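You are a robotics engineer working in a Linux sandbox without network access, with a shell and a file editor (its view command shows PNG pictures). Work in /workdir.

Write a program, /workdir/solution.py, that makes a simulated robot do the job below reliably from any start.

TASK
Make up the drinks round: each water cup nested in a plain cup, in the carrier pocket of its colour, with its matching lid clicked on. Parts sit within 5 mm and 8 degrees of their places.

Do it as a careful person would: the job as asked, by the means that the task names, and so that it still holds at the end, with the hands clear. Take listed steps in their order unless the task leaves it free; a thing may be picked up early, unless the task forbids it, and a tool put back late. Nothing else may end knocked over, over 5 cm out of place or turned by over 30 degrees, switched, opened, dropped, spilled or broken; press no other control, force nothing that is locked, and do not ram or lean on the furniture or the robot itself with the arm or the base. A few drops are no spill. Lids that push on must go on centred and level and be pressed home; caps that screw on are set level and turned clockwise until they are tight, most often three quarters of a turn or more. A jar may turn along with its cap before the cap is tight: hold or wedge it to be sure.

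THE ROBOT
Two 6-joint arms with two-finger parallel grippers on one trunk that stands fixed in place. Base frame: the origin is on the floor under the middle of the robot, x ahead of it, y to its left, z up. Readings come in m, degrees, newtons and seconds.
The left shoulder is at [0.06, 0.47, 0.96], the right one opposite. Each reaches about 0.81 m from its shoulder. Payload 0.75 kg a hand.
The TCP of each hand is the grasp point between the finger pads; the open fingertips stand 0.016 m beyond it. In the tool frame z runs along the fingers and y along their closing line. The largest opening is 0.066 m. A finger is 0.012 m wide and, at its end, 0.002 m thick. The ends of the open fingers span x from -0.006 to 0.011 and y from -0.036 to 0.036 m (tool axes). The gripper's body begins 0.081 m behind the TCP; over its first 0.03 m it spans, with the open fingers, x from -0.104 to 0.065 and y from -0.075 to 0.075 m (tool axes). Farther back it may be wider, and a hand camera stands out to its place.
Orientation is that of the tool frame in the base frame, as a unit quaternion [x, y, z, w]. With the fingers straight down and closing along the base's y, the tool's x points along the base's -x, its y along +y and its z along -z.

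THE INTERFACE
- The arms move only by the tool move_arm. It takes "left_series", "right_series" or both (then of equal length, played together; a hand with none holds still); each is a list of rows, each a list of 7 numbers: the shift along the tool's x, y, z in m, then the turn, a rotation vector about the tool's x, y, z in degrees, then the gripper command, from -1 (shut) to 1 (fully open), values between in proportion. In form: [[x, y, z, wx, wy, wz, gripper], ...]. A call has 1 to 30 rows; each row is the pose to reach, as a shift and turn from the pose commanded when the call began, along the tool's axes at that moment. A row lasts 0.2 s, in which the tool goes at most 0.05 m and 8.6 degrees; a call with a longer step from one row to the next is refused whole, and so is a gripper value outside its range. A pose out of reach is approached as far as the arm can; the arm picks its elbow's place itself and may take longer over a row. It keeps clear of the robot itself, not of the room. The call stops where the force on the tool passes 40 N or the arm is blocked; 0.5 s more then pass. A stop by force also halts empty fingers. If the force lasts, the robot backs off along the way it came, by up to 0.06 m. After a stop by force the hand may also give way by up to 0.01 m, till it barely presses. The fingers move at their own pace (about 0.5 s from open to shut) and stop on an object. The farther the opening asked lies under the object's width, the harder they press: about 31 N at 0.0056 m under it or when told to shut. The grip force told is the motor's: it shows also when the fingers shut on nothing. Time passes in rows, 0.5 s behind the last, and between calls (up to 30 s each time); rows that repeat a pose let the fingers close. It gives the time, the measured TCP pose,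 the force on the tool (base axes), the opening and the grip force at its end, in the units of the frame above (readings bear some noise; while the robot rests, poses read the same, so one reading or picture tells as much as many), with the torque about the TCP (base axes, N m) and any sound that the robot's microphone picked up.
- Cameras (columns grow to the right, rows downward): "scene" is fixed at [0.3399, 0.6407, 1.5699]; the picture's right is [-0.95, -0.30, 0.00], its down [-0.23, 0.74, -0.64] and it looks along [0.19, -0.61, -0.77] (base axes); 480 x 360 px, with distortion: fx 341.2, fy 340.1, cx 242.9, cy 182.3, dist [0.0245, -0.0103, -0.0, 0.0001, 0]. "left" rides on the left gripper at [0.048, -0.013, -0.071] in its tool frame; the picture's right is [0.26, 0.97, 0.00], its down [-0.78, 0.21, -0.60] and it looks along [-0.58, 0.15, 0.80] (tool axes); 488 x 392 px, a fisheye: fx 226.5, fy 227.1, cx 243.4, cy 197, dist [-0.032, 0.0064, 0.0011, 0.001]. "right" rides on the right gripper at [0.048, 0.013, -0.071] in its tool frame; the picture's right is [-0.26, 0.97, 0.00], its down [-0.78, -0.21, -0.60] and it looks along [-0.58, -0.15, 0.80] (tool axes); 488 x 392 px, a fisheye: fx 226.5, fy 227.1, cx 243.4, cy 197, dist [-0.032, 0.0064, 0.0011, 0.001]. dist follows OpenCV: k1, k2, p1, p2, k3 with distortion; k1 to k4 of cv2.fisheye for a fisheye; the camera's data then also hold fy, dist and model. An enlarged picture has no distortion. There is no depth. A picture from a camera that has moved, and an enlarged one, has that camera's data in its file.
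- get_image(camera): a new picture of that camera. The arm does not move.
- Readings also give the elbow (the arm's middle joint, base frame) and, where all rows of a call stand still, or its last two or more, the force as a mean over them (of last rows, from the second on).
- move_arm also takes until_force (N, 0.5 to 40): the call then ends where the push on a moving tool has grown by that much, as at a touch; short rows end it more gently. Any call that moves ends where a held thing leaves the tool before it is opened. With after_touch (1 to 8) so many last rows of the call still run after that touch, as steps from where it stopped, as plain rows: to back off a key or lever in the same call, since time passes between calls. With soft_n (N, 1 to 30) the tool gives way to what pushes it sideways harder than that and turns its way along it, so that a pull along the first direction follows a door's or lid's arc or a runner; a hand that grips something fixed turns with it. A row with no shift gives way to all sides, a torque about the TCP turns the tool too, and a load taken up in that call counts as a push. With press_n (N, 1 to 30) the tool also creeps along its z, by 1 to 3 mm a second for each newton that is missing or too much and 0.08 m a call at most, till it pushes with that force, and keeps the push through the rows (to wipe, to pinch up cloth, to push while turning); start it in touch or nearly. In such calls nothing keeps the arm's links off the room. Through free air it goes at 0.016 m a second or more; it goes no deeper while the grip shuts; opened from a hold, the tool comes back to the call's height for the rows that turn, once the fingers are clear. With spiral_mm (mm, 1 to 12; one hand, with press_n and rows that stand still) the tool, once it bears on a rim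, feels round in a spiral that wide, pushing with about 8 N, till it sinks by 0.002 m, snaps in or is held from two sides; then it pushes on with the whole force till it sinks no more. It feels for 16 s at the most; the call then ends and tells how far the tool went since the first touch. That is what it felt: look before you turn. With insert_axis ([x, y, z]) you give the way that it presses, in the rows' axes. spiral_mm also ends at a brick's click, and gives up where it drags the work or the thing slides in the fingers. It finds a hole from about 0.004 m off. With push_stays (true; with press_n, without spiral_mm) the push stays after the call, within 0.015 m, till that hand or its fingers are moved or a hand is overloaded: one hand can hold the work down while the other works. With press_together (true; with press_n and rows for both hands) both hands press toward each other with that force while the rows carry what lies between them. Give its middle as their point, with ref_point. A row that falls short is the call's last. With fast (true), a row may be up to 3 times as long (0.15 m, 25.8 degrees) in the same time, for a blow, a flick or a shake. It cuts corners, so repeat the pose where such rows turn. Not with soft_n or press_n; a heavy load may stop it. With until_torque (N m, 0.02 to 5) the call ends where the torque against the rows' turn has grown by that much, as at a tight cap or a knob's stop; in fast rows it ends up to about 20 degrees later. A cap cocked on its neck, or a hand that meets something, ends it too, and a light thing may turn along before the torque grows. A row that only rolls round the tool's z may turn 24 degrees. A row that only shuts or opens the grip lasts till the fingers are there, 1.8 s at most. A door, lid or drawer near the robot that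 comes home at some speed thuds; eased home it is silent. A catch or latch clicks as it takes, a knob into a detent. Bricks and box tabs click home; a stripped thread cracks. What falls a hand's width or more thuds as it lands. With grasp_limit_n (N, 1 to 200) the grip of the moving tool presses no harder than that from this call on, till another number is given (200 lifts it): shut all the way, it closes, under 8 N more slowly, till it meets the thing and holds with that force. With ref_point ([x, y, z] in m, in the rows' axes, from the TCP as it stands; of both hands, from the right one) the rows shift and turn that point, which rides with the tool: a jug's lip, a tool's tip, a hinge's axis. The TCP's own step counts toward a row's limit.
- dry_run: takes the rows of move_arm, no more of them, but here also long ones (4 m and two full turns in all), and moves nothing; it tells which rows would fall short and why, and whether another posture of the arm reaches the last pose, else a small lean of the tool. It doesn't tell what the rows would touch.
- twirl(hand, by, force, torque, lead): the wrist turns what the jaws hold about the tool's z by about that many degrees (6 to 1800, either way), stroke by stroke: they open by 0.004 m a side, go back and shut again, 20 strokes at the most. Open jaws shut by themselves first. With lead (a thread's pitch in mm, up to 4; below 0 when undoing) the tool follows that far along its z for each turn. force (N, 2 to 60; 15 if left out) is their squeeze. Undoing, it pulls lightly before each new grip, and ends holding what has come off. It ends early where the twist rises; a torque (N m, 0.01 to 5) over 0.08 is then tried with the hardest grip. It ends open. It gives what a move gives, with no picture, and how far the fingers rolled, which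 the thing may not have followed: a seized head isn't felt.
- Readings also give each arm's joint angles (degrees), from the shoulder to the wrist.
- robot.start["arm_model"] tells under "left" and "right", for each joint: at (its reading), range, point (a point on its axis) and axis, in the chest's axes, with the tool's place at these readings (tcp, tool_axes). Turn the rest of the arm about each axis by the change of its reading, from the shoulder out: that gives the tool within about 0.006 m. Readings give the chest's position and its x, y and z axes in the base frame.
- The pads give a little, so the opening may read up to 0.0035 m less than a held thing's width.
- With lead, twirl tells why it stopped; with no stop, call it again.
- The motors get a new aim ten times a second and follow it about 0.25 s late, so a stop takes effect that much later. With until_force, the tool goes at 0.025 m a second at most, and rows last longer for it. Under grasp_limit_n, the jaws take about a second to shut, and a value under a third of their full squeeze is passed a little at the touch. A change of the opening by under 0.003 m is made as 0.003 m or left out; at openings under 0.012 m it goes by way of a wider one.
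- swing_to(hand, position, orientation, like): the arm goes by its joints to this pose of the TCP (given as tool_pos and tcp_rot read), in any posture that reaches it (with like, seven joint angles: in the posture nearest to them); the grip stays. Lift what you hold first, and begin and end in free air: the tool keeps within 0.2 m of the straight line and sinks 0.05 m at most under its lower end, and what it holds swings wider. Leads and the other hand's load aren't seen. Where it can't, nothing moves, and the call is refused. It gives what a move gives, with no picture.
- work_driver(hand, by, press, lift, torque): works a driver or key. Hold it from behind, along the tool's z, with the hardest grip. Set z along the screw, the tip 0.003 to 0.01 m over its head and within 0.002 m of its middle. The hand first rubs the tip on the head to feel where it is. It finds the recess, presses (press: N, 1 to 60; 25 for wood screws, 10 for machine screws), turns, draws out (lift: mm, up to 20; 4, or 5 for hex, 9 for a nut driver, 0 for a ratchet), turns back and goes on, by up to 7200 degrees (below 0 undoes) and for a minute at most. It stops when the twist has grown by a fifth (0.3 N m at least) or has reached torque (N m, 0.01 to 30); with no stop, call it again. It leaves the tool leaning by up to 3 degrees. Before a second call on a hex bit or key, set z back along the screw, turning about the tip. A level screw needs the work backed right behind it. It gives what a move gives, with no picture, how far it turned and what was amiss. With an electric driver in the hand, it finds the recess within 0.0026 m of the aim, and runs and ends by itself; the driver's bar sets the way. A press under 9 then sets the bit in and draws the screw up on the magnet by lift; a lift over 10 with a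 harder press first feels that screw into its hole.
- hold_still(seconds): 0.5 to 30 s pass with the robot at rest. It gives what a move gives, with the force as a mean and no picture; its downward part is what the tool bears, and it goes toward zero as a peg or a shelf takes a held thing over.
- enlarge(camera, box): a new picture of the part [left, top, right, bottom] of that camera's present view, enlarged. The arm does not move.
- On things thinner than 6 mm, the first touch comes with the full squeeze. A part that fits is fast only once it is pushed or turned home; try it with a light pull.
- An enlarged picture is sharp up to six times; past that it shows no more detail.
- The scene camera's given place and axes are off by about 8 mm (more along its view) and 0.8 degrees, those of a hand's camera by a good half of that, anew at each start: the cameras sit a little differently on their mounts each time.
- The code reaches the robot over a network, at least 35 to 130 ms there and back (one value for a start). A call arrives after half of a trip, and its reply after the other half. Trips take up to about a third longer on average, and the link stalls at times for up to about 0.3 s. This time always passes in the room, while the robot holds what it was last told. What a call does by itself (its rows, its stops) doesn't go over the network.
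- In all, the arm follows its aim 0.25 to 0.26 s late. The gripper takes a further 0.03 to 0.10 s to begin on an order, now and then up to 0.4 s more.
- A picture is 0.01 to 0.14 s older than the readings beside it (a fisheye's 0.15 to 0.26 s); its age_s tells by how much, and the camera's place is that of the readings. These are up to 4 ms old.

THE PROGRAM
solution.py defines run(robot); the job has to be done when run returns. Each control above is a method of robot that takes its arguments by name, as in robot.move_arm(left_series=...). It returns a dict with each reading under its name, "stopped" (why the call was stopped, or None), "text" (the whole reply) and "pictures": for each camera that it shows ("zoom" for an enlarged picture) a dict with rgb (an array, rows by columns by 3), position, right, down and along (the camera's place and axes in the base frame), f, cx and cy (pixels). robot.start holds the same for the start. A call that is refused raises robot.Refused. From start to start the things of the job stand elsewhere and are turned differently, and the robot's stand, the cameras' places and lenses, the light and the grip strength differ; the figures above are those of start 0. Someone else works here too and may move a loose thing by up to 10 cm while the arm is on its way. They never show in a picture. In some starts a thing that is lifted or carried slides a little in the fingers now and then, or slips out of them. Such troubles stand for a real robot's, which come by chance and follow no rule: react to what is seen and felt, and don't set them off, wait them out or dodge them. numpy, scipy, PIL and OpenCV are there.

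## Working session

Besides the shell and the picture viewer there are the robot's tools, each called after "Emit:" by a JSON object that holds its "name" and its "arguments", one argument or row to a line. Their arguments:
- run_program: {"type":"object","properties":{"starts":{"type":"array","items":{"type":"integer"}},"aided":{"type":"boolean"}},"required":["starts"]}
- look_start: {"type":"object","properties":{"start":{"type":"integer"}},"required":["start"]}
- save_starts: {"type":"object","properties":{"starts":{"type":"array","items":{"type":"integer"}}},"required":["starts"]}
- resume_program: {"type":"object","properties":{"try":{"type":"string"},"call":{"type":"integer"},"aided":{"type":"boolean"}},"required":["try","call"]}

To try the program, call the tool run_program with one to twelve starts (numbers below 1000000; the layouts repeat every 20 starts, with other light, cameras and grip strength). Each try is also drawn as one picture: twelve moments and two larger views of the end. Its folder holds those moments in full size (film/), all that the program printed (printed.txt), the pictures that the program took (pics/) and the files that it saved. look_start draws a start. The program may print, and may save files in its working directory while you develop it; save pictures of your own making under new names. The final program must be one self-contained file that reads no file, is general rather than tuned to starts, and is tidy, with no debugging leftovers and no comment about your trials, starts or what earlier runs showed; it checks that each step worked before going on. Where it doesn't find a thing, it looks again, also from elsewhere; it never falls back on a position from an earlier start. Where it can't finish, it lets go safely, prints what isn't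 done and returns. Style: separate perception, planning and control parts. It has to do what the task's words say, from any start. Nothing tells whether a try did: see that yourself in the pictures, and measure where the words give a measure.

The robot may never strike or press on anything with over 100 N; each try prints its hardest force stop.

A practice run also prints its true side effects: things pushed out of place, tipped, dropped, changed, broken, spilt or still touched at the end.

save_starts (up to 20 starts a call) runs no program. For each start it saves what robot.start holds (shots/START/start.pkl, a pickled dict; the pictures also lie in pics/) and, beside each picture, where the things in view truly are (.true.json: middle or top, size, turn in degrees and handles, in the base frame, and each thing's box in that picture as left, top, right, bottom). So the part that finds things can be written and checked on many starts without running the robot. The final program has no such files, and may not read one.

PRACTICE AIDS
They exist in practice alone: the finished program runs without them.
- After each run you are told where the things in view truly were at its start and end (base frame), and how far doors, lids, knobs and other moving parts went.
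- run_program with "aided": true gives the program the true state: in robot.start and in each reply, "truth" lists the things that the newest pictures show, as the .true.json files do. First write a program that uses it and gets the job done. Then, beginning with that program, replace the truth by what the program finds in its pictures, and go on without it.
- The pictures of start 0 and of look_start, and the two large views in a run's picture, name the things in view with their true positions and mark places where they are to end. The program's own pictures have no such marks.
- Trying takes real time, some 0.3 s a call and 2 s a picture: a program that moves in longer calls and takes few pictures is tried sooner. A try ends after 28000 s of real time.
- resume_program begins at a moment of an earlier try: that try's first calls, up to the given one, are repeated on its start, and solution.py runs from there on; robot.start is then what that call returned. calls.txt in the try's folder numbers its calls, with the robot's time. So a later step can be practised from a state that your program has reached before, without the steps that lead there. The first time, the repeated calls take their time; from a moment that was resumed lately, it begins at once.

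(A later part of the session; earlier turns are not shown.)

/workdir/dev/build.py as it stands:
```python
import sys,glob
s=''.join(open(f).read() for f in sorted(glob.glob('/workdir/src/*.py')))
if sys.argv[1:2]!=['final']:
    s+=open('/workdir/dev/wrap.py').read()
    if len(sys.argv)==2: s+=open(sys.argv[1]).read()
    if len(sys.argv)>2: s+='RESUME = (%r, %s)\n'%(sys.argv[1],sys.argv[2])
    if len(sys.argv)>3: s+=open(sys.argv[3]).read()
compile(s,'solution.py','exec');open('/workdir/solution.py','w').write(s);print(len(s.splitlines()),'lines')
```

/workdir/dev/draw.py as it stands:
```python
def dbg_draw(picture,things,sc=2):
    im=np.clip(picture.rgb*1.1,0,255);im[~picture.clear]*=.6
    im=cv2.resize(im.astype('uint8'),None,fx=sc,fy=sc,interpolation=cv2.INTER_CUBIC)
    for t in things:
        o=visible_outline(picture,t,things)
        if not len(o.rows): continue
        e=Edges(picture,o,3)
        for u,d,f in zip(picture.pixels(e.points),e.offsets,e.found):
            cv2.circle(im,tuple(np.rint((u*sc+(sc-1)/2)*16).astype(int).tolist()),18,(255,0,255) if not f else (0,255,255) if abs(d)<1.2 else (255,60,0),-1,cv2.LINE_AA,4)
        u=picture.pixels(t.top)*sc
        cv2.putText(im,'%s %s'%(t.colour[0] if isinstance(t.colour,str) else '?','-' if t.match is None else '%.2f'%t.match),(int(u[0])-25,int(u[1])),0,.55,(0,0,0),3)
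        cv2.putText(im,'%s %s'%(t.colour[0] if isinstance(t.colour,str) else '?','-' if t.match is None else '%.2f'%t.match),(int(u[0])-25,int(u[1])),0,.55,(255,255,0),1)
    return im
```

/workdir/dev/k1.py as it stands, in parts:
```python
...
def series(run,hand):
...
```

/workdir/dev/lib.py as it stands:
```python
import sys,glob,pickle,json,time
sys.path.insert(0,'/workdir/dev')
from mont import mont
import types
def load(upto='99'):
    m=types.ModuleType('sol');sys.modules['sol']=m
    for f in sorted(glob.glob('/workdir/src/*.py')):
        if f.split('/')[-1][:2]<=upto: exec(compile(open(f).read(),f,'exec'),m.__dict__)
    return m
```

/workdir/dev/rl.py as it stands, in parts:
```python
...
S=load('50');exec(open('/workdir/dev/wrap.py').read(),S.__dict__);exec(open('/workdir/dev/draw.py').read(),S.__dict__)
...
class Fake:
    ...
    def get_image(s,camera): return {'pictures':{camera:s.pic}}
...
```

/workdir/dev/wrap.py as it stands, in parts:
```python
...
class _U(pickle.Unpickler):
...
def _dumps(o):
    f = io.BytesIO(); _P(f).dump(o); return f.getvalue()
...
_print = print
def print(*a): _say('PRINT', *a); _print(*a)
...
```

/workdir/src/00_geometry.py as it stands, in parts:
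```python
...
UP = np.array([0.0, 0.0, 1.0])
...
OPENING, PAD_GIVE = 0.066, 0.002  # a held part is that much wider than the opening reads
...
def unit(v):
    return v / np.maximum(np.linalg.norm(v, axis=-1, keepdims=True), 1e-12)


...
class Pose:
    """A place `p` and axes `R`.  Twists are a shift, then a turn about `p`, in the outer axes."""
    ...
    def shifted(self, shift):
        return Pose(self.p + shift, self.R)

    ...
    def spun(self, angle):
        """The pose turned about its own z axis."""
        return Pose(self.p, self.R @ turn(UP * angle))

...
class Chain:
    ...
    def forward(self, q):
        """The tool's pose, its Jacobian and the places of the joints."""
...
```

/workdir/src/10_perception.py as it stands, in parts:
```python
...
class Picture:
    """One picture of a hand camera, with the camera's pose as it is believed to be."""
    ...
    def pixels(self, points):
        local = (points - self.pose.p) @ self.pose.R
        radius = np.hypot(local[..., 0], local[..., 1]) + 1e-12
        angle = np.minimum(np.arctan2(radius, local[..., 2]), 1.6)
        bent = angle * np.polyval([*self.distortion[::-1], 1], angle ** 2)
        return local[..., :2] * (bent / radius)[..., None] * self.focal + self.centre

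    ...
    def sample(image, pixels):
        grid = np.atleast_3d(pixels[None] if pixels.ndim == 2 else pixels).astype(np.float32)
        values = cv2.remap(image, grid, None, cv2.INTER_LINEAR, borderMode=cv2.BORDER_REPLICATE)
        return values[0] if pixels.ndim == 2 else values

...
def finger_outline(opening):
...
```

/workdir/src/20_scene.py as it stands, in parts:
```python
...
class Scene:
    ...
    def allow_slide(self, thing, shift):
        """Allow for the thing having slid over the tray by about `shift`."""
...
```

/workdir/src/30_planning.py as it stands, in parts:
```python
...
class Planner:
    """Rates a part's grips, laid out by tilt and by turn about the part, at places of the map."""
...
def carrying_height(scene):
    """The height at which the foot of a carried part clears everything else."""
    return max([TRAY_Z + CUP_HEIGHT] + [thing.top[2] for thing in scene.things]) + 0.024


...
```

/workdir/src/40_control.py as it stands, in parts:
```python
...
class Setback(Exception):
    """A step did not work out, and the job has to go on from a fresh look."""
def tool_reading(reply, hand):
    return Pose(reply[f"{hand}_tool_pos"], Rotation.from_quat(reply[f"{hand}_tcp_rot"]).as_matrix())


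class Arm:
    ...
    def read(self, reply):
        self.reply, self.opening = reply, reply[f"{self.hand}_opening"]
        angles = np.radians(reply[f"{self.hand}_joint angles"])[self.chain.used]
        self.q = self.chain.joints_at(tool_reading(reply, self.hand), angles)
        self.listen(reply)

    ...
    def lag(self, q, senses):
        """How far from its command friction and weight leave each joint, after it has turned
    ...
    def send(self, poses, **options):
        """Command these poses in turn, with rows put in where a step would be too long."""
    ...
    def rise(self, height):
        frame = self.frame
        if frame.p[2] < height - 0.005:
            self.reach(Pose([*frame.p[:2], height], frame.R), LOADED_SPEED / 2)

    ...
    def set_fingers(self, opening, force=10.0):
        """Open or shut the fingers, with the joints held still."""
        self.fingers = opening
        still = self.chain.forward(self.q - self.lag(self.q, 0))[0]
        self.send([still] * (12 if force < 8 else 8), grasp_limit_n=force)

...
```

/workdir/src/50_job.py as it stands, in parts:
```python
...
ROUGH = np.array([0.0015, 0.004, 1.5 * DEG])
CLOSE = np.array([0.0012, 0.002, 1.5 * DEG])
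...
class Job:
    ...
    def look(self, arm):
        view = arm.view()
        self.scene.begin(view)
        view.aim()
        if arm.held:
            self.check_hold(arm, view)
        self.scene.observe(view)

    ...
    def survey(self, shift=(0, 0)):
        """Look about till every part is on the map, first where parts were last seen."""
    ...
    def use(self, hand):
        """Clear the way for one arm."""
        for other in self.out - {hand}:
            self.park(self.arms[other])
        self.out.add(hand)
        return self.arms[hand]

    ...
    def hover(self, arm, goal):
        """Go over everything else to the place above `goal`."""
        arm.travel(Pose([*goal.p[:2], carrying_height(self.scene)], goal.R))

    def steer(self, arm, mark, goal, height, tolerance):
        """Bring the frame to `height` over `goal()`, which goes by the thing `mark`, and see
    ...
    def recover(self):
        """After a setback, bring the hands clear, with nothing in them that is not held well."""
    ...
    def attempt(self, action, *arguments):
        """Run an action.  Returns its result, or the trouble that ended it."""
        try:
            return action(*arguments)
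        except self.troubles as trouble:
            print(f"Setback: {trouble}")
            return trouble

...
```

```bash
cd /workdir/dev; cat e5.py; cat > e6.py <<'EOF'
import random
def _prepare(job, thing):
    scene = job.scene
    pick = min((Planner(scene, thing, p).pick(False) for p in range(4)), key=lambda p: p.cost)
    if not np.isfinite(pick.cost): return None
    arm = job.use(pick.hand); arm.grip, arm.fingers, yaw = pick.grip, OPENING, thing.pose.yaw
    goal = lambda: Pose(thing.pose.p).spun(yaw)
    job.hover(arm, goal()); job.look(arm)
    job.steer(arm, thing, goal, 0.024, ROUGH); job.steer(arm, thing, goal, 0, CLOSE)
    return arm, goal
def _raw(arm, poses, **kw):
    try: arm.send(poses, **kw); s = ''
    except Setback as e: s = 'S'
    return '%.1f/%.1f%s%s' % (arm.opening * 1000, arm.reply[arm.hand + '_finger_force'], s, '!' + arm.reply['heard'] if arm.reply.get('heard') else '')
def fresh(job, R):
    for _ in range(8):
        if job.attempt(job.find_carrier) is True: break
    job.survey(); cups = [t for t in job.scene.loose if str(t) == 'plain cup']; series = []
    configs = [(40, 3), (40, 1), (56, 200), (40, 3), (55, 10), (0, 2)]
    for k, (ask, lim) in enumerate(configs):
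        thing = cups[k % len(cups)]; job.scene.allow_slide(thing, .002)
        got = job.attempt(_prepare, job, thing)
        if not isinstance(got, tuple): job.recover(); continue
        arm, goal = got; still = arm.chain.forward(arm.q - arm.lag(arm.q, 0))[0]
        arm.send([still] * 2); arm.fingers = ask / 1000; t0 = R.t
        out = [_raw(arm, [still.shifted([0, 0, .0003])], grasp_limit_n=lim), 't%.1f' % (R.t - t0)]; pics = []
        for i in range(16):
            p = dict(R.get_image(camera=arm.hand)['pictures'][arm.hand]); p['rgb'] = cv2.imencode('.png', np.asarray(p['rgb']))[1]; pics.append(p)
        for i in range(4): out += [_raw(arm, [still]), 't%.1f' % (R.t - t0)]
        series.append((ask, lim, arm.body.mount, pics, out)); _print(ask, lim, *out)
        arm.set_fingers(OPENING); arm.rise(carrying_height(job.scene))
    open('series.pkl', 'wb').write(_dumps(series))
EOF
python3 build.py e6.py
```

```text
def fresh(job,R):
    job.find_carrier(); job.survey(); scene=job.scene
    def sf(arm,w):
        try: arm.set_fingers(w); return ''
        except Setback: return '!'
    for (ask,lim) in ((52,4),(49,4),(0,2.5),(52,7)):
      for _ in range(3):
       try:
        job.survey()
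        thing=sorted([t for t in scene.loose if str(t)=='plain cup' and not hasattr(t,'used')],key=lambda t:t.pose.p[0])[0]
        P=Planner(scene,thing,0); T=np.array([P.rate(h,thing.pose) for h in HANDS]); h,ti,sp=np.unravel_index(T.argmin(),T.shape)
        arm=job.use(HANDS[h]); arm.grip=Pose([0,0,0]).spun(TURNS[sp])@P.grips[ti]; arm.fingers=OPENING; yaw=thing.pose.yaw
        goal=lambda:Pose(thing.pose.p).spun(yaw)
        job.hover(arm,goal()); job.sight(arm,thing); job.steer(arm,thing,goal,.024,2*ROUGH); job.steer(arm,thing,goal,0,1.5*CLOSE)
        out=[]; globals()['GRIP_FORCE']=lim; k=arm.hand; thing.used=1
        for rep in range(5):
            st=sf(arm,ask/1000); a=arm.reply; r=R.hold_still(seconds=1.0)
            out.append('%.1f/%.1f%s,%.1f/%.1f%s'%(a[k+'_opening']*1e3,a[k+'_finger_force'],st,r[k+'_opening']*1e3,r[k+'_finger_force'],a.get('heard') or r.get('heard') or ''))
            sf(arm,OPENING)
            if 'crack' in out[-1]: break
        print(ask,lim,' '.join(out))
        arm.rise(carrying_height(scene)); break
       except Setback as e: print(e); arm.rise(carrying_height(scene))
1952 lines
```

Emit:
{"name": "run_program", "arguments": {
  "starts": [26,29,10,0],
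  "aided": true
}}

```text
start 26: the program ran to its end; ended at 161 s after 199 calls; force stops 0; side effects: none; picture: runs/017_start26/film.png
truly, at the start (base frame, m): cup carrier middle [0.49, -0.069, 0.771], turned -89.0 degrees; plain cup middle [0.52, 0.08, 0.786], turned -142.0 degrees; water cup middle [0.404, -0.375, 0.786], turned -89.0 degrees; plain cup middle [0.477, 0.27, 0.786], turned -93.0 degrees; water cup middle [0.318, -0.367, 0.786], turned 80.0 degrees; plain cup middle [0.397, 0.13, 0.786], turned -89.0 degrees; water cup middle [0.582, -0.385, 0.786], turned -45.0 degrees; plain cup middle [0.31, 0.17, 0.786], turned 94.0 degrees; water cup middle [0.568, -0.258, 0.786], turned -124.0 degrees; cup lid middle [0.337, -0.116, 0.763], turned -89.0 degrees; cup lid middle [0.335, 0.064, 0.763], turned -89.0 degrees; cup lid middle [0.424, -0.261, 0.763], turned 43.0 degrees; cup lid middle [0.336, -0.026, 0.763], turned -89.0 degrees; drinks tray middle [0.445, -0.07, 0.754], turned -89.0 degrees; drinks leaflet middle [0.726, -0.039, 0.883], turned -89.0 degrees
truly, at the end (base frame, m): cup carrier middle [0.49, -0.069, 0.771], turned -89.0 degrees; plain cup middle [0.522, 0.08, 0.786], turned -142.0 degrees; water cup middle [0.404, -0.375, 0.786], turned -89.0 degrees; plain cup middle [0.477, 0.268, 0.786], turned -92.0 degrees; water cup middle [0.318, -0.367, 0.786], turned 80.0 degrees; plain cup middle [0.398, 0.129, 0.786], turned -89.0 degrees; water cup middle [0.582, -0.385, 0.786], turned -45.0 degrees; plain cup middle [0.31, 0.169, 0.786], turned 94.0 degrees; water cup middle [0.568, -0.258, 0.786], turned -124.0 degrees; cup lid middle [0.337, -0.116, 0.763], turned -89.0 degrees; cup lid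 middle [0.335, 0.064, 0.763], turned -89.0 degrees; cup lid middle [0.424, -0.261, 0.763], turned 43.0 degrees; cup lid middle [0.336, -0.026, 0.763], turned -89.0 degrees; drinks tray middle [0.445, -0.07, 0.754], turned -89.0 degrees
40 3 54.9/3.5 t1.4 52.5/2.3 t2.9 52.5/2.3 t3.7 52.5/2.4 t4.4 52.5/2.2 t5.2
40 1 58.0/0.6 t1.8 51.3/0.4 t3.9 52.0/2.9 t4.6 52.0/2.2 t5.4 52.0/2.4 t6.1
56 200 56.3/0.5S t1.1 55.9/0.8 t2.6 55.9/1.2 t3.4 55.9/1.3 t4.1 55.9/1.2 t4.9
40 3 56.3/8.7 t1.3 51.0/2.6 t3.4 51.3/3.6 t4.2 51.3/3.3 t4.9 51.3/3.1 t5.7
55 10 54.7/2.4 t1.3 54.2/1.5S t3.1 54.2/1.3 t3.8 54.2/2.0 t4.6 54.2/1.4 t5.3
0 2 57.3/1.5 t1.4 51.7/2.5 t3.5 51.9/2.6 t4.2 51.9/2.9 t5.0 51.9/2.7 t5.7
calls 199 looks 24 robot time 160.7 wall 234

start 29: the program ran to its end; ended at 192 s after 216 calls; force stops 0; side effects: none; picture: runs/017_start29/film.png
truly, at the start (base frame, m): cup carrier middle [0.496, 0.0, 0.771], turned -89.0 degrees; plain cup middle [0.556, 0.155, 0.786], turned 44.0 degrees; water cup middle [0.325, -0.249, 0.786], turned -165.0 degrees; plain cup middle [0.554, 0.301, 0.786], turned -19.0 degrees; water cup middle [0.409, -0.201, 0.786], turned -89.0 degrees; plain cup middle [0.422, 0.229, 0.786], turned 93.0 degrees; water cup middle [0.548, -0.278, 0.786], turned -16.0 degrees; plain cup middle [0.324, 0.304, 0.786], turned -147.0 degrees; water cup middle [0.506, -0.167, 0.786], turned -5.0 degrees; cup lid middle [0.343, -0.047, 0.763], turned -89.0 degrees; cup lid middle [0.34, 0.133, 0.763], turned -89.0 degrees; cup lid middle [0.345, -0.137, 0.763], turned -89.0 degrees; cup lid middle [0.342, 0.043, 0.763], turned -89.0 degrees; drinks tray middle [0.451, -0.001, 0.754], turned -89.0 degrees
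truly, at the end (base frame, m): cup carrier middle [0.496, 0.0, 0.771], turned -89.0 degrees; plain cup middle [0.559, 0.155, 0.786], turned 44.0 degrees; water cup middle [0.325, -0.249, 0.786], turned -165.0 degrees; plain cup middle [0.555, 0.301, 0.786], turned -19.0 degrees; water cup middle [0.409, -0.201, 0.786], turned -89.0 degrees; plain cup middle [0.424, 0.228, 0.786], turned 93.0 degrees; water cup middle [0.548, -0.278, 0.786], turned -16.0 degrees; plain cup middle [0.327, 0.303, 0.786], turned -147.0 degrees; water cup middle [0.506, -0.167, 0.786], turned -5.0 degrees; cup lid middle [0.343, -0.047, 0.763], turned -89.0 degrees; cup lid middle [0.34, 0.133, 0.763], turned -89.0 degrees; cup lid middle [0.345, -0.137, 0.763], turned -89.0 degrees; cup lid middle [0.342, 0.043, 0.763], turned -89.0 degrees; drinks tray middle [0.451, -0.001, 0.754], turned -89.0 degrees
40 3 53.2/4.6 t2.1 52.1/2.2 t4.1 52.1/2.5 t4.8 52.1/2.6 t5.6 52.1/2.5 t6.4
40 1 57.4/1.4 t1.2 57.4/0.6 t3.1 57.4/0.4 t3.9 57.4/1.0 t4.7 57.4/1.3 t5.4
56 200 56.3/1.5S t1.7 56.0/1.5 t3.7 56.0/1.3 t4.4 56.0/0.7 t5.2 56.0/1.0 t6.0
40 3 54.3/2.9 t1.6 54.0/1.7 t3.6 54.0/2.3 t4.4 53.8/1.9 t5.2 54.0/2.0 t6.0
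55 10 54.6/1.8S t2.1 54.6/1.4 t4.1 54.6/1.3 t4.8 54.6/1.0 t5.6 54.6/1.3 t6.4
0 2 56.3/1.1 t1.4 52.1/2.6 t3.3 52.1/3.0 t4.1 52.1/2.7 t4.9 52.1/2.5 t5.7
calls 216 looks 28 robot time 192.3 wall 256

start 10: the program ran to its end; ended at 168 s after 178 calls; force stops 0; side effects: none; picture: runs/017_start10/film.png
truly, at the start (base frame, m): cup carrier middle [0.586, -0.052, 0.771], turned -88.0 degrees; plain cup middle [0.617, 0.132, 0.786], turned -89.0 degrees; water cup middle [0.495, -0.341, 0.786], turned 129.0 degrees; plain cup middle [0.587, 0.279, 0.786], turned 46.0 degrees; water cup middle [0.54, -0.228, 0.786], turned 109.0 degrees; plain cup middle [0.523, 0.138, 0.786], turned -107.0 degrees; water cup middle [0.591, -0.35, 0.786], turned -116.0 degrees; plain cup middle [0.473, 0.285, 0.786], turned 90.0 degrees; water cup middle [0.654, -0.249, 0.786], turned -105.0 degrees; cup lid middle [0.435, -0.103, 0.763], turned -88.0 degrees; cup lid middle [0.415, 0.182, 0.763], turned -4.0 degrees; cup lid middle [0.439, -0.193, 0.763], turned -88.0 degrees; cup lid middle [0.432, -0.013, 0.763], turned -88.0 degrees; drinks tray middle [0.541, -0.054, 0.754], turned -88.0 degrees
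truly, at the end (base frame, m): cup carrier middle [0.586, -0.052, 0.771], turned -88.0 degrees; plain cup middle [0.626, 0.182, 0.786], turned -88.0 degrees; water cup middle [0.495, -0.341, 0.786], turned 129.0 degrees; plain cup middle [0.587, 0.278, 0.786], turned 46.0 degrees; water cup middle [0.54, -0.228, 0.786], turned 109.0 degrees; plain cup middle [0.524, 0.137, 0.786], turned -107.0 degrees; water cup middle [0.591, -0.35, 0.786], turned -116.0 degrees; plain cup middle [0.474, 0.287, 0.786], turned 91.0 degrees; water cup middle [0.654, -0.249, 0.786], turned -105.0 degrees; cup lid middle [0.435, -0.103, 0.763], turned -88.0 degrees; cup lid middle [0.415, 0.182, 0.763], turned -4.0 degrees; cup lid middle [0.439, -0.193, 0.763], turned -88.0 degrees; cup lid middle [0.432, -0.013, 0.763], turned -88.0 degrees; drinks tray middle [0.541, -0.054, 0.754], turned -88.0 degrees
40 3 53.3/6.1 t2.0 51.8/2.7 t5.3 51.8/2.9 t6.1 51.8/2.5 t7.0 51.8/2.8 t7.8
40 1 59.0/1.4 t1.2 59.0/0.1 t4.4 59.0/0.4 t5.2 59.0/1.6 t6.1 59.0/0.8 t6.9
Setback: the plain cup has moved
40 3 55.4/6.6 t1.6 50.4/4.1 t4.7 50.4/3.3 t5.5 50.4/4.0 t6.4 50.4/3.1 t7.2
55 10 54.4/2.0S t2.3 54.4/1.3 t5.4 54.4/1.4 t6.3 54.4/1.3 t7.1 54.4/0.7 t8.0
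0 2 57.2/1.0 t1.3 53.6/1.7 t4.4 53.6/2.4 t5.2 53.6/1.9 t6.1 53.6/1.8 t6.9
calls 178 looks 22 robot time 168.3 wall 210

start 0: the program ran to its end; ended at 166 s after 201 calls; force stops 0; side effects: none; picture: runs/017_start0/film.png
truly, at the start (base frame, m): cup carrier middle [0.579, 0.005, 0.771], turned -87.0 degrees; plain cup middle [0.642, 0.281, 0.786], turned -171.0 degrees; water cup middle [0.526, -0.237, 0.786], turned 39.0 degrees; plain cup middle [0.577, 0.372, 0.786], turned -165.0 degrees; water cup middle [0.412, -0.281, 0.786], turned 9.0 degrees; plain cup middle [0.404, 0.285, 0.786], turned 178.0 degrees; water cup middle [0.641, -0.276, 0.786], turned 31.0 degrees; plain cup middle [0.441, 0.38, 0.786], turned -153.0 degrees; water cup middle [0.616, -0.162, 0.786], turned -177.0 degrees; cup lid middle [0.512, 0.167, 0.763], turned -91.0 degrees; cup lid middle [0.423, 0.193, 0.763], turned -89.0 degrees; cup lid middle [0.428, -0.077, 0.763], turned -89.0 degrees; cup lid middle [0.425, 0.103, 0.763], turned -89.0 degrees; drinks tray middle [0.534, 0.06, 0.754], turned -89.0 degrees
truly, at the end (base frame, m): cup carrier middle [0.579, 0.005, 0.771], turned -87.0 degrees; plain cup middle [0.644, 0.282, 0.786], turned -171.0 degrees; water cup middle [0.526, -0.237, 0.786], turned 39.0 degrees; plain cup middle [0.579, 0.371, 0.786], turned -164.0 degrees; water cup middle [0.412, -0.281, 0.786], turned 9.0 degrees; plain cup middle [0.405, 0.285, 0.786], turned 179.0 degrees; water cup middle [0.641, -0.276, 0.786], turned 31.0 degrees; plain cup middle [0.441, 0.378, 0.786], turned -152.0 degrees; water cup middle [0.616, -0.162, 0.786], turned -177.0 degrees; cup lid middle [0.512, 0.167, 0.763], turned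 -91.0 degrees; cup lid middle [0.423, 0.193, 0.763], turned -89.0 degrees; cup lid middle [0.428, -0.077, 0.763], turned -89.0 degrees; cup lid middle [0.425, 0.103, 0.763], turned -89.0 degrees; drinks tray middle [0.534, 0.06, 0.754], turned -89.0 degrees
40 3 55.7/5.1 t1.4 51.0/3.4 t3.4 51.0/3.0 t4.1 51.0/3.0 t4.9 51.0/3.1 t5.7
40 1 53.3/11.8 t1.8 50.6/2.8 t4.3 50.8/2.9 t5.1 50.8/3.1 t5.9 50.8/3.4 t6.6
56 200 56.2/2.4 t1.0 56.0/0.7S t3.2 56.0/1.0 t3.9 56.0/0.8 t4.7 56.0/1.3 t5.5
40 3 52.7/5.3 t2.1 50.2/4.0 t4.5 50.2/4.0 t5.2 50.2/4.4 t6.0 50.2/4.0 t6.8
55 10 54.4/2.1S t1.8 54.2/1.9 t3.8 54.2/1.4 t4.6 54.2/1.6 t5.3 54.2/1.5 t6.1
0 2 57.4/1.6 t1.2 55.4/0.9 t3.1 55.4/0.7 t3.8 55.4/1.1 t4.6 55.4/1.2 t5.4
calls 201 looks 23 robot time 166.1 wall 227
```

```bash
cd /workdir/dev; export OMP_NUM_THREADS=1; cat > z4.py <<'EOF'
from rl import *
def opening(pic,mount):
    d=dict(pic);d['rgb']=cv2.imdecode(d['rgb'],1);P=Picture(d);P.pose=mount;best=[]
    for o in np.arange(.040,.0665,.0002):
        r=finger_outline(o).rows;px=P.pixels(r[:,:3]);n=unit(P.pixels(r[:,:3]+1e-5*r[:,6:9])-px);al=unit(P.pixels(r[:,:3]+1e-5*r[:,3:6])-px);n=unit(n-al*(n*al).sum(1)[:,None])
        c=P.channels[2];best.append((np.clip(P.sample(c,px-1.2*n)-P.sample(c,px+1.2*n),-5,25).mean(),o))
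    return max(best)[1]*1000
for path in sorted(glob.glob('/workdir/runs/%s*/series.pkl'%sys.argv[1])):
    print(path[14:])
    for ask,lim,mount,pics,out in S._U(open(path,'rb')).load():
        print(' ',ask,lim,out[0],'|',' '.join('%.1f'%opening(p,mount) for p in pics),'|',out[2])
EOF
python3 z4.py 017
```

```text
017_start0/series.pkl
  40 3 55.7/5.1 | 58.4 57.8 57.2 56.6 56.6 57.0 57.0 55.4 54.8 54.4 54.4 54.4 54.4 53.6 53.4 52.8 | 51.0/3.4
  40 1 53.3/11.8 | 54.2 54.6 54.4 53.8 53.0 53.0 53.6 53.6 53.4 52.8 52.6 52.4 52.0 51.2 51.0 51.2 | 50.6/2.8
  56 200 56.2/2.4 | 57.6 57.2 57.2 57.2 57.0 57.2 57.0 57.0 57.0 57.0 57.0 57.0 57.0 57.0 57.0 57.0 | 56.0/0.7S
  40 3 52.7/5.3 | 55.0 54.4 53.8 54.2 54.2 53.6 53.2 53.2 53.4 53.2 52.8 52.6 52.2 51.6 51.4 51.6 | 50.2/4.0
  55 10 54.4/2.1S | 55.8 55.6 55.6 55.4 55.4 55.6 55.6 55.6 55.4 55.6 55.6 55.6 55.4 55.4 55.6 55.6 | 54.2/1.9
  0 2 57.4/1.6 | 58.6 58.4 58.4 58.4 58.4 58.2 58.2 58.2 57.6 56.8 57.0 57.2 56.8 56.6 56.4 56.4 | 55.4/0.9
017_start10/series.pkl
  40 3 53.3/6.1 | 55.0 53.8 53.6 53.2 53.0 53.0 53.0 53.0 53.0 53.0 53.0 53.0 53.0 53.0 53.0 53.0 | 51.8/2.7
  40 1 59.0/1.4 | 60.4 60.4 60.4 60.4 60.4 60.4 60.4 60.4 60.4 60.4 60.4 60.4 60.4 60.4 60.4 60.4 | 59.0/0.1
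  40 3 55.4/6.6 | 57.2 56.6 55.2 54.6 54.8 53.2 54.2 53.0 53.8 53.8 52.4 51.6 52.0 51.8 51.8 51.8 | 50.4/4.1
  55 10 54.4/2.0S | 55.4 55.4 55.4 55.6 55.6 55.6 55.6 55.6 55.4 55.6 55.6 55.6 55.6 55.4 55.4 55.4 | 54.4/1.3
  0 2 57.2/1.0 | 58.8 58.6 58.6 56.8 57.6 56.2 55.8 55.4 55.2 55.0 55.0 55.0 55.0 55.0 55.0 55.0 | 53.6/1.7
017_start26/series.pkl
  40 3 54.9/3.5 | 57.0 56.2 56.0 55.8 55.4 55.4 55.4 55.2 55.2 55.2 55.0 55.2 55.2 55.2 54.8 55.2 | 52.5/2.3
  40 1 58.0/0.6 | 59.0 58.8 58.6 58.8 58.4 59.0 59.0 58.6 58.2 57.6 57.8 57.6 58.2 58.0 58.2 57.2 | 51.3/0.4
  56 200 56.3/0.5S | 52.8 51.8 50.8 56.8 56.8 57.2 57.2 57.0 57.2 57.2 57.2 57.4 57.6 57.2 57.2 57.6 | 55.9/0.8
  40 3 56.3/8.7 | 58.4 58.6 58.0 57.6 57.4 56.6 56.2 56.2 56.6 56.6 56.4 55.8 55.2 55.6 55.6 55.2 | 51.0/2.6
  55 10 54.7/2.4 | 56.4 55.8 55.6 55.4 55.4 55.2 54.8 55.0 55.2 55.2 55.0 55.0 55.0 54.8 54.8 54.8 | 54.2/1.5S
  0 2 57.3/1.5 | 58.0 58.2 58.2 58.2 58.2 58.0 57.2 56.6 56.4 56.2 56.0 56.4 56.2 55.6 55.0 54.8 | 51.7/2.5
017_start29/series.pkl
  40 3 53.2/4.6 | 54.0 53.6 54.0 53.4 53.0 53.0 53.0 52.8 52.6 52.8 52.6 52.6 52.8 52.8 52.8 52.8 | 52.1/2.2
  40 1 57.4/1.4 | 58.4 58.4 58.2 58.4 58.4 58.2 58.2 58.4 58.2 58.4 58.2 58.4 58.2 58.2 58.2 58.2 | 57.4/0.6
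  56 200 56.3/1.5S | 57.4 57.2 57.2 57.2 57.4 57.0 57.2 57.2 57.0 57.2 57.2 57.0 57.2 57.0 57.0 57.2 | 56.0/1.5
  40 3 54.3/2.9 | 56.0 55.8 55.4 55.2 55.2 55.2 55.2 55.2 55.2 55.2 55.2 55.2 55.4 55.4 55.2 55.2 | 54.0/1.7
  55 10 54.6/1.8S | 55.4 55.4 55.4 55.4 55.4 55.4 55.4 55.4 55.2 55.4 55.4 55.4 55.4 55.4 55.4 55.2 | 54.6/1.4
  0 2 56.3/1.1 | 57.4 57.4 57.2 57.2 57.2 56.4 56.0 55.4 56.0 55.8 55.2 54.8 54.0 53.4 53.4 53.8 | 52.1/2.6
```

```bash
cd /workdir/dev; cat > e7.py <<'EOF'
import random
def _prepare(job, thing):
    scene = job.scene
    pick = min((Planner(scene, thing, p).pick(False) for p in range(4)), key=lambda p: p.cost)
    if not np.isfinite(pick.cost): return None
    arm = job.use(pick.hand); arm.grip, arm.fingers, yaw = pick.grip, OPENING, thing.pose.yaw
    goal = lambda: Pose(thing.pose.p).spun(yaw)
    job.hover(arm, goal()); job.look(arm)
    job.steer(arm, thing, goal, 0.024, 2 * ROUGH)
    return arm, goal
def _try(arm, f, *a, **kw):
    try: f(*a, **kw); s = ''
    except Setback as e: s = 'S' + str(e).split('row')[-1][:3].strip()
    return '%.1f/%.1f%s%s' % (arm.opening * 1000, arm.reply[arm.hand + '_finger_force'], s, '!' + arm.reply['heard'] if arm.reply.get('heard') else '')
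def fresh(job, R):
    for _ in range(8):
        if job.attempt(job.find_carrier) is True: break
    job.survey(); cups = [t for t in job.scene.loose if str(t) == 'plain cup']
    for thing in cups[:3]:
        job.scene.allow_slide(thing, .002)
        got = job.attempt(_prepare, job, thing)
        if not isinstance(got, tuple): job.recover(); continue
        arm, goal = got; vs = ['A', 'B', 'C', 'D', 'E']; random.shuffle(vs)
        for v in vs:
            job.scene.allow_slide(thing, .002)
            if job.attempt(job.steer, arm, thing, goal, 0, 1.5 * CLOSE): break
            still = arm.chain.forward(arm.q - arm.lag(arm.q, 0))[0]; g = goal()
            def rows(asks, lim):
                arm.send([still] * 2); arm.fingers = asks[-1] / 1000
                arm.read(R.move_arm(**{arm.hand + '_series': [[0] * 6 + [a / 33 - 1] for a in asks]}, grasp_limit_n=lim))
                if arm.reply['stopped']: arm.command, arm.in_step = tool_reading(arm.reply, arm.hand), False; raise Setback(arm.reply['stopped'])
            if v == 'A': out = [_try(arm, arm.set_fingers, .056, 200)]
            if v == 'B': out = [_try(arm, rows, [56] * 10, 200)]
            if v == 'C': out = [_try(arm, rows, [62.5] * 2 + [59.2] * 3 + [56] * 5, 200)]
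            if v == 'D': out = [_try(arm, rows, [55] * 10, 10)]
            if v == 'E': out = [_try(arm, rows, [53] * 5 + [56.5] * 5, 200)]
            out.append(_try(arm, arm.reach, g.shifted(.04 * UP), .06))
            if not arm.in_step: out.append('r' + _try(arm, arm.resync))
            out.append(_try(arm, arm.reach, g.shifted(.08 * UP), .06))
            out.append(_try(arm, arm.reach, g.shifted(.02 * UP), .06))
            if not arm.in_step: out.append('r' + _try(arm, arm.resync))
            out.append(_try(arm, arm.reach, g))
            _print(v, *out); _try(arm, arm.set_fingers, OPENING)
        arm.rise(carrying_height(job.scene))
EOF
python3 build.py e7.py
```

```text
1964 lines
```

Emit:
{"name": "run_program", "arguments": {
  "starts": [26,29,10,0],
  "aided": true
}}

```text
start 26: the program ran to its end; ended at 269 s after 156 calls; force stops 0; side effects: none; picture: runs/018_start26/film.png
truly, at the start (base frame, m): cup carrier middle [0.49, -0.069, 0.771], turned -89.0 degrees; plain cup middle [0.52, 0.08, 0.786], turned -142.0 degrees; water cup middle [0.404, -0.375, 0.786], turned -89.0 degrees; plain cup middle [0.477, 0.27, 0.786], turned -93.0 degrees; water cup middle [0.318, -0.367, 0.786], turned 80.0 degrees; plain cup middle [0.397, 0.13, 0.786], turned -89.0 degrees; water cup middle [0.582, -0.385, 0.786], turned -45.0 degrees; plain cup middle [0.31, 0.17, 0.786], turned 94.0 degrees; water cup middle [0.568, -0.258, 0.786], turned -124.0 degrees; cup lid middle [0.337, -0.116, 0.763], turned -89.0 degrees; cup lid middle [0.335, 0.064, 0.763], turned -89.0 degrees; cup lid middle [0.424, -0.261, 0.763], turned 43.0 degrees; cup lid middle [0.336, -0.026, 0.763], turned -89.0 degrees; drinks tray middle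 [0.445, -0.07, 0.754], turned -89.0 degrees; drinks leaflet middle [0.726, -0.039, 0.883], turned -89.0 degrees
truly, at the end (base frame, m): cup carrier middle [0.49, -0.069, 0.771], turned -89.0 degrees; plain cup middle [0.524, 0.075, 0.786], turned -141.0 degrees; water cup middle [0.404, -0.375, 0.786], turned -89.0 degrees; plain cup middle [0.477, 0.27, 0.786], turned -93.0 degrees; water cup middle [0.318, -0.367, 0.786], turned 80.0 degrees; plain cup middle [0.399, 0.127, 0.786], turned -89.0 degrees; water cup middle [0.582, -0.385, 0.786], turned -45.0 degrees; plain cup middle [0.316, 0.168, 0.786], turned 94.0 degrees; water cup middle [0.568, -0.258, 0.786], turned -124.0 degrees; cup lid middle [0.337, -0.116, 0.763], turned -89.0 degrees; cup lid middle [0.335, 0.064, 0.763], turned -89.0 degrees; cup lid middle [0.424, -0.261, 0.763], turned 43.0 degrees; cup lid middle [0.336, -0.026, 0.763], turned -89.0 degrees; drinks tray middle [0.445, -0.07, 0.754], turned -89.0 degrees; drinks leaflet middle [0.726, -0.039, 0.883], turned -89.0 degrees
E 51.5/2.5S2 57.0/0.7 r57.0/1.1 57.0/0.3 57.0/0.9 57.0/1.4
A 57.0/1.8S4 55.9/0.5 r55.9/1.0 55.9/0.9 55.9/0.7 55.9/1.0
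B 56.4/1.8S2 56.3/0.5 r56.3/0.8 56.3/0.6 56.3/0.5 56.3/0.4
C 56.8/0.1S7 56.3/0.0 r56.3/0.1 56.3/0.0 56.3/0.0 56.3/0.0
Setback: the plain cup has moved
D 54.7/2.2S3 54.7/1.6 r54.7/1.4 54.7/1.4 54.7/1.9 54.7/1.7
C 56.3/1.6S9 56.1/0.5 r56.1/0.7 56.1/1.1 56.1/1.2 56.1/1.0
B 53.6/3.6S2 56.1/0.1 r56.1/0.0 56.1/0.0 56.1/0.0 56.3/0.7
Setback: the plain cup has moved
A 55.9/1.3S4 55.8/1.7 r55.8/0.9 55.8/0.9 55.8/1.6 55.8/0.8
B 54.7/1.1S3 54.7/1.9 r54.7/1.0 54.7/1.5 54.7/1.1 54.7/1.3
C 54.4/2.0S8 54.6/2.2 r54.4/1.6 54.6/0.6 54.6/1.2 54.4/0.9
D 54.7/1.4S4 54.7/1.4 r54.7/1.3 54.7/1.3 54.7/1.5 54.7/1.9
E 52.4/2.9S3 56.6/1.0 r56.4/0.7 56.6/0.5 56.6/1.2 56.6/0.9
calls 156 looks 26 robot time 269.2 wall 367

start 29: the program ran to its end; ended at 284 s after 164 calls; force stops 0; side effects: none; picture: runs/018_start29/film.png
truly, at the start (base frame, m): cup carrier middle [0.496, 0.0, 0.771], turned -89.0 degrees; plain cup middle [0.556, 0.155, 0.786], turned 44.0 degrees; water cup middle [0.325, -0.249, 0.786], turned -165.0 degrees; plain cup middle [0.554, 0.301, 0.786], turned -19.0 degrees; water cup middle [0.409, -0.201, 0.786], turned -89.0 degrees; plain cup middle [0.422, 0.229, 0.786], turned 93.0 degrees; water cup middle [0.548, -0.278, 0.786], turned -16.0 degrees; plain cup middle [0.324, 0.304, 0.786], turned -147.0 degrees; water cup middle [0.506, -0.167, 0.786], turned -5.0 degrees; cup lid middle [0.343, -0.047, 0.763], turned -89.0 degrees; cup lid middle [0.34, 0.133, 0.763], turned -89.0 degrees; cup lid middle [0.345, -0.137, 0.763], turned -89.0 degrees; cup lid middle [0.342, 0.043, 0.763], turned -89.0 degrees; drinks tray middle [0.451, -0.001, 0.754], turned -89.0 degrees
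truly, at the end (base frame, m): cup carrier middle [0.496, 0.0, 0.771], turned -89.0 degrees; plain cup middle [0.554, 0.152, 0.786], turned 46.0 degrees; water cup middle [0.325, -0.249, 0.786], turned -165.0 degrees; plain cup middle [0.554, 0.301, 0.786], turned -19.0 degrees; water cup middle [0.409, -0.201, 0.786], turned -89.0 degrees; plain cup middle [0.428, 0.231, 0.786], turned 92.0 degrees; water cup middle [0.548, -0.278, 0.786], turned -16.0 degrees; plain cup middle [0.315, 0.309, 0.786], turned -146.0 degrees; water cup middle [0.506, -0.167, 0.786], turned -5.0 degrees; cup lid middle [0.343, -0.047, 0.763], turned -89.0 degrees; cup lid middle [0.34, 0.133, 0.763], turned -89.0 degrees; cup lid middle [0.345, -0.137, 0.763], turned -89.0 degrees; cup lid middle [0.342, 0.043, 0.763], turned -89.0 degrees; drinks tray middle [0.451, -0.001, 0.754], turned -89.0 degrees
C 54.6/1.7S7 54.6/1.6 r54.6/1.6 54.6/1.6 54.6/1.6 54.6/1.5
D 55.2/1.8S8 55.2/0.7 r55.2/1.4 55.2/0.9 55.2/0.9 55.2/1.7
E 53.8/1.8S2 56.6/0.7 r56.6/0.5 56.6/1.2 56.6/0.7 56.6/0.8
A 56.0/0.8S5 56.0/0.7 r56.0/1.2 56.0/0.9 56.0/0.7 56.0/0.9
B 56.8/1.8S2 56.3/0.1 r56.3/0.0 56.3/0.0 56.3/0.1 56.3/0.1
E 54.0/0.1S2 56.3/0.1 r56.3/0.1 56.3/0.1 56.3/0.1 56.3/0.5
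Setback: the plain cup has moved
E 54.6/2.4S2 55.7/1.4 r55.7/1.3 55.7/0.8 55.7/1.3 55.4/1.4
B 55.7/0.9S4 55.7/1.3 r55.7/1.0 55.7/0.9 55.7/0.8 55.7/1.4
C 55.4/0.1S9 55.7/1.0 r55.7/0.2 55.7/0.7 55.7/0.4 55.7/1.0
D 54.3/1.2S3 54.3/1.0 r54.3/1.5 54.3/1.4 54.3/1.0 54.3/1.8
A 55.4/0.6S5 55.4/0.9 r55.4/1.4 55.4/1.2 55.4/0.9 55.4/1.0
calls 164 looks 30 robot time 284.1 wall 376

start 10: the program ran to its end; ended at 280 s after 157 calls; force stops 0; side effects: none; picture: runs/018_start10/film.png
truly, at the start (base frame, m): cup carrier middle [0.586, -0.052, 0.771], turned -88.0 degrees; plain cup middle [0.617, 0.132, 0.786], turned -89.0 degrees; water cup middle [0.495, -0.341, 0.786], turned 129.0 degrees; plain cup middle [0.587, 0.279, 0.786], turned 46.0 degrees; water cup middle [0.54, -0.228, 0.786], turned 109.0 degrees; plain cup middle [0.523, 0.138, 0.786], turned -107.0 degrees; water cup middle [0.591, -0.35, 0.786], turned -116.0 degrees; plain cup middle [0.473, 0.285, 0.786], turned 90.0 degrees; water cup middle [0.654, -0.249, 0.786], turned -105.0 degrees; cup lid middle [0.435, -0.103, 0.763], turned -88.0 degrees; cup lid middle [0.415, 0.182, 0.763], turned -4.0 degrees; cup lid middle [0.439, -0.193, 0.763], turned -88.0 degrees; cup lid middle [0.432, -0.013, 0.763], turned -88.0 degrees; drinks tray middle [0.541, -0.054, 0.754], turned -88.0 degrees
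truly, at the end (base frame, m): cup carrier middle [0.586, -0.052, 0.771], turned -88.0 degrees; plain cup middle [0.625, 0.127, 0.786], turned -89.0 degrees; water cup middle [0.495, -0.341, 0.786], turned 129.0 degrees; plain cup middle [0.591, 0.277, 0.786], turned 50.0 degrees; water cup middle [0.54, -0.228, 0.786], turned 109.0 degrees; plain cup middle [0.528, 0.136, 0.786], turned -103.0 degrees; water cup middle [0.591, -0.35, 0.786], turned -116.0 degrees; plain cup middle [0.473, 0.285, 0.786], turned 90.0 degrees; water cup middle [0.654, -0.249, 0.786], turned -105.0 degrees; cup lid middle [0.435, -0.103, 0.763], turned -88.0 degrees; cup lid middle [0.415, 0.182, 0.763], turned -4.0 degrees; cup lid middle [0.439, -0.193, 0.763], turned -88.0 degrees; cup lid middle [0.432, -0.013, 0.763], turned -88.0 degrees; drinks tray middle [0.541, -0.054, 0.754], turned -88.0 degrees; drinks leaflet middle [0.853, -0.148, 0.883], turned -85.0 degrees
A 56.2/1.4S3 56.2/0.8 r56.2/0.6 56.2/1.2 56.2/1.3 56.2/0.7
D 54.4/1.8S4 54.4/1.5 r54.4/1.6 54.4/1.6 54.4/1.5 54.4/2.1
E 54.4/2.3S2 56.5/0.0 r56.5/0.1 56.5/0.0 56.5/0.0 56.9/0.4
Setback: the plain cup has moved
D 54.4/1.8S5 54.4/1.7 r54.4/1.4 54.4/1.1 54.4/1.7 54.4/2.0
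C 56.2/1.1 56.2/0.7 56.2/1.2 56.2/0.3 56.2/0.6
E 53.3/0.1S2 56.9/0.1 r56.9/0.1 56.9/0.0 56.9/0.1 56.9/0.6
Setback: the plain cup has moved
B 55.8/0.3S2 56.2/0.6 r56.2/0.8 56.2/0.6 56.2/1.0 56.2/0.1
C 56.2/0.1S7 56.5/0.7 r56.5/0.8 56.5/0.6 56.5/0.3 56.5/0.8
E 52.6/1.9S2 56.2/0.6 r56.2/0.8 56.2/0.8 56.2/0.6 56.2/0.4
D 55.1/1.2S6 55.1/0.5 r55.1/0.5 55.1/1.2 55.1/1.4 55.1/1.5
A 54.7/1.2S5 54.7/1.2 r54.7/0.7 54.7/0.9 54.7/0.8 54.7/0.8
calls 157 looks 26 robot time 280.0 wall 361

start 0: the program ran to its end; ended at 254 s after 147 calls; force stops 0; side effects: none; picture: runs/018_start0/film.png
truly, at the start (base frame, m): cup carrier middle [0.579, 0.005, 0.771], turned -87.0 degrees; plain cup middle [0.642, 0.281, 0.786], turned -171.0 degrees; water cup middle [0.526, -0.237, 0.786], turned 39.0 degrees; plain cup middle [0.577, 0.372, 0.786], turned -165.0 degrees; water cup middle [0.412, -0.281, 0.786], turned 9.0 degrees; plain cup middle [0.404, 0.285, 0.786], turned 178.0 degrees; water cup middle [0.641, -0.276, 0.786], turned 31.0 degrees; plain cup middle [0.441, 0.38, 0.786], turned -153.0 degrees; water cup middle [0.616, -0.162, 0.786], turned -177.0 degrees; cup lid middle [0.512, 0.167, 0.763], turned -91.0 degrees; cup lid middle [0.423, 0.193, 0.763], turned -89.0 degrees; cup lid middle [0.428, -0.077, 0.763], turned -89.0 degrees; cup lid middle [0.425, 0.103, 0.763], turned -89.0 degrees; drinks tray middle [0.534, 0.06, 0.754], turned -89.0 degrees
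truly, at the end (base frame, m): cup carrier middle [0.579, 0.005, 0.771], turned -87.0 degrees; plain cup middle [0.649, 0.275, 0.786], turned -171.0 degrees; water cup middle [0.526, -0.237, 0.786], turned 39.0 degrees; plain cup middle [0.577, 0.372, 0.786], turned -165.0 degrees; water cup middle [0.412, -0.281, 0.786], turned 9.0 degrees; plain cup middle [0.399, 0.287, 0.786], turned 178.0 degrees; water cup middle [0.641, -0.276, 0.786], turned 31.0 degrees; plain cup middle [0.443, 0.374, 0.786], turned -150.0 degrees; water cup middle [0.616, -0.162, 0.786], turned -177.0 degrees; cup lid middle [0.512, 0.167, 0.763], turned -91.0 degrees; cup lid middle [0.423, 0.193, 0.763], turned -89.0 degrees; cup lid middle [0.428, -0.077, 0.763], turned -89.0 degrees; cup lid middle [0.425, 0.103, 0.763], turned -89.0 degrees; drinks tray middle [0.534, 0.06, 0.754], turned -89.0 degrees
D 54.4/1.6S3 54.4/1.8 r54.4/1.5 54.4/1.5 54.4/1.2 54.4/1.1
C 54.8/2.3S8 54.5/1.5 r54.5/1.7 54.5/1.6 54.5/1.4 54.5/1.4
B 55.8/1.0S4 55.8/1.0 r55.8/1.0 55.8/0.7 55.8/0.8 55.8/0.9
E 50.9/3.9S3 56.4/0.5 r56.4/1.0 56.4/1.3 56.4/0.9 56.4/1.3
A 55.0/1.2S4 55.0/1.3 r55.0/1.7 55.0/1.4 55.0/1.6 55.0/1.4
D 54.4/2.1S4 54.2/1.0 r54.2/1.8 54.2/1.1 54.2/1.7 54.2/1.4
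B 55.3/1.6S3 55.2/1.4 r55.2/1.1 55.2/1.5 55.2/1.9 55.2/1.6
A 54.8/2.2S4 54.6/1.4 r54.6/1.3 54.6/1.1 54.6/1.4 54.6/1.2
E 56.6/1.2 56.6/1.1 56.5/1.0 56.6/1.1 56.6/1.1
C 55.8/1.0S10 55.9/0.5 r55.8/0.3 55.8/0.2 55.8/1.5 55.8/0.1
A 56.4/0.2S4 56.2/0.0 r56.2/0.1 56.2/0.0 56.2/0.0 56.2/0.1
Setback: the plain cup has moved
calls 147 looks 25 robot time 254.1 wall 316
```

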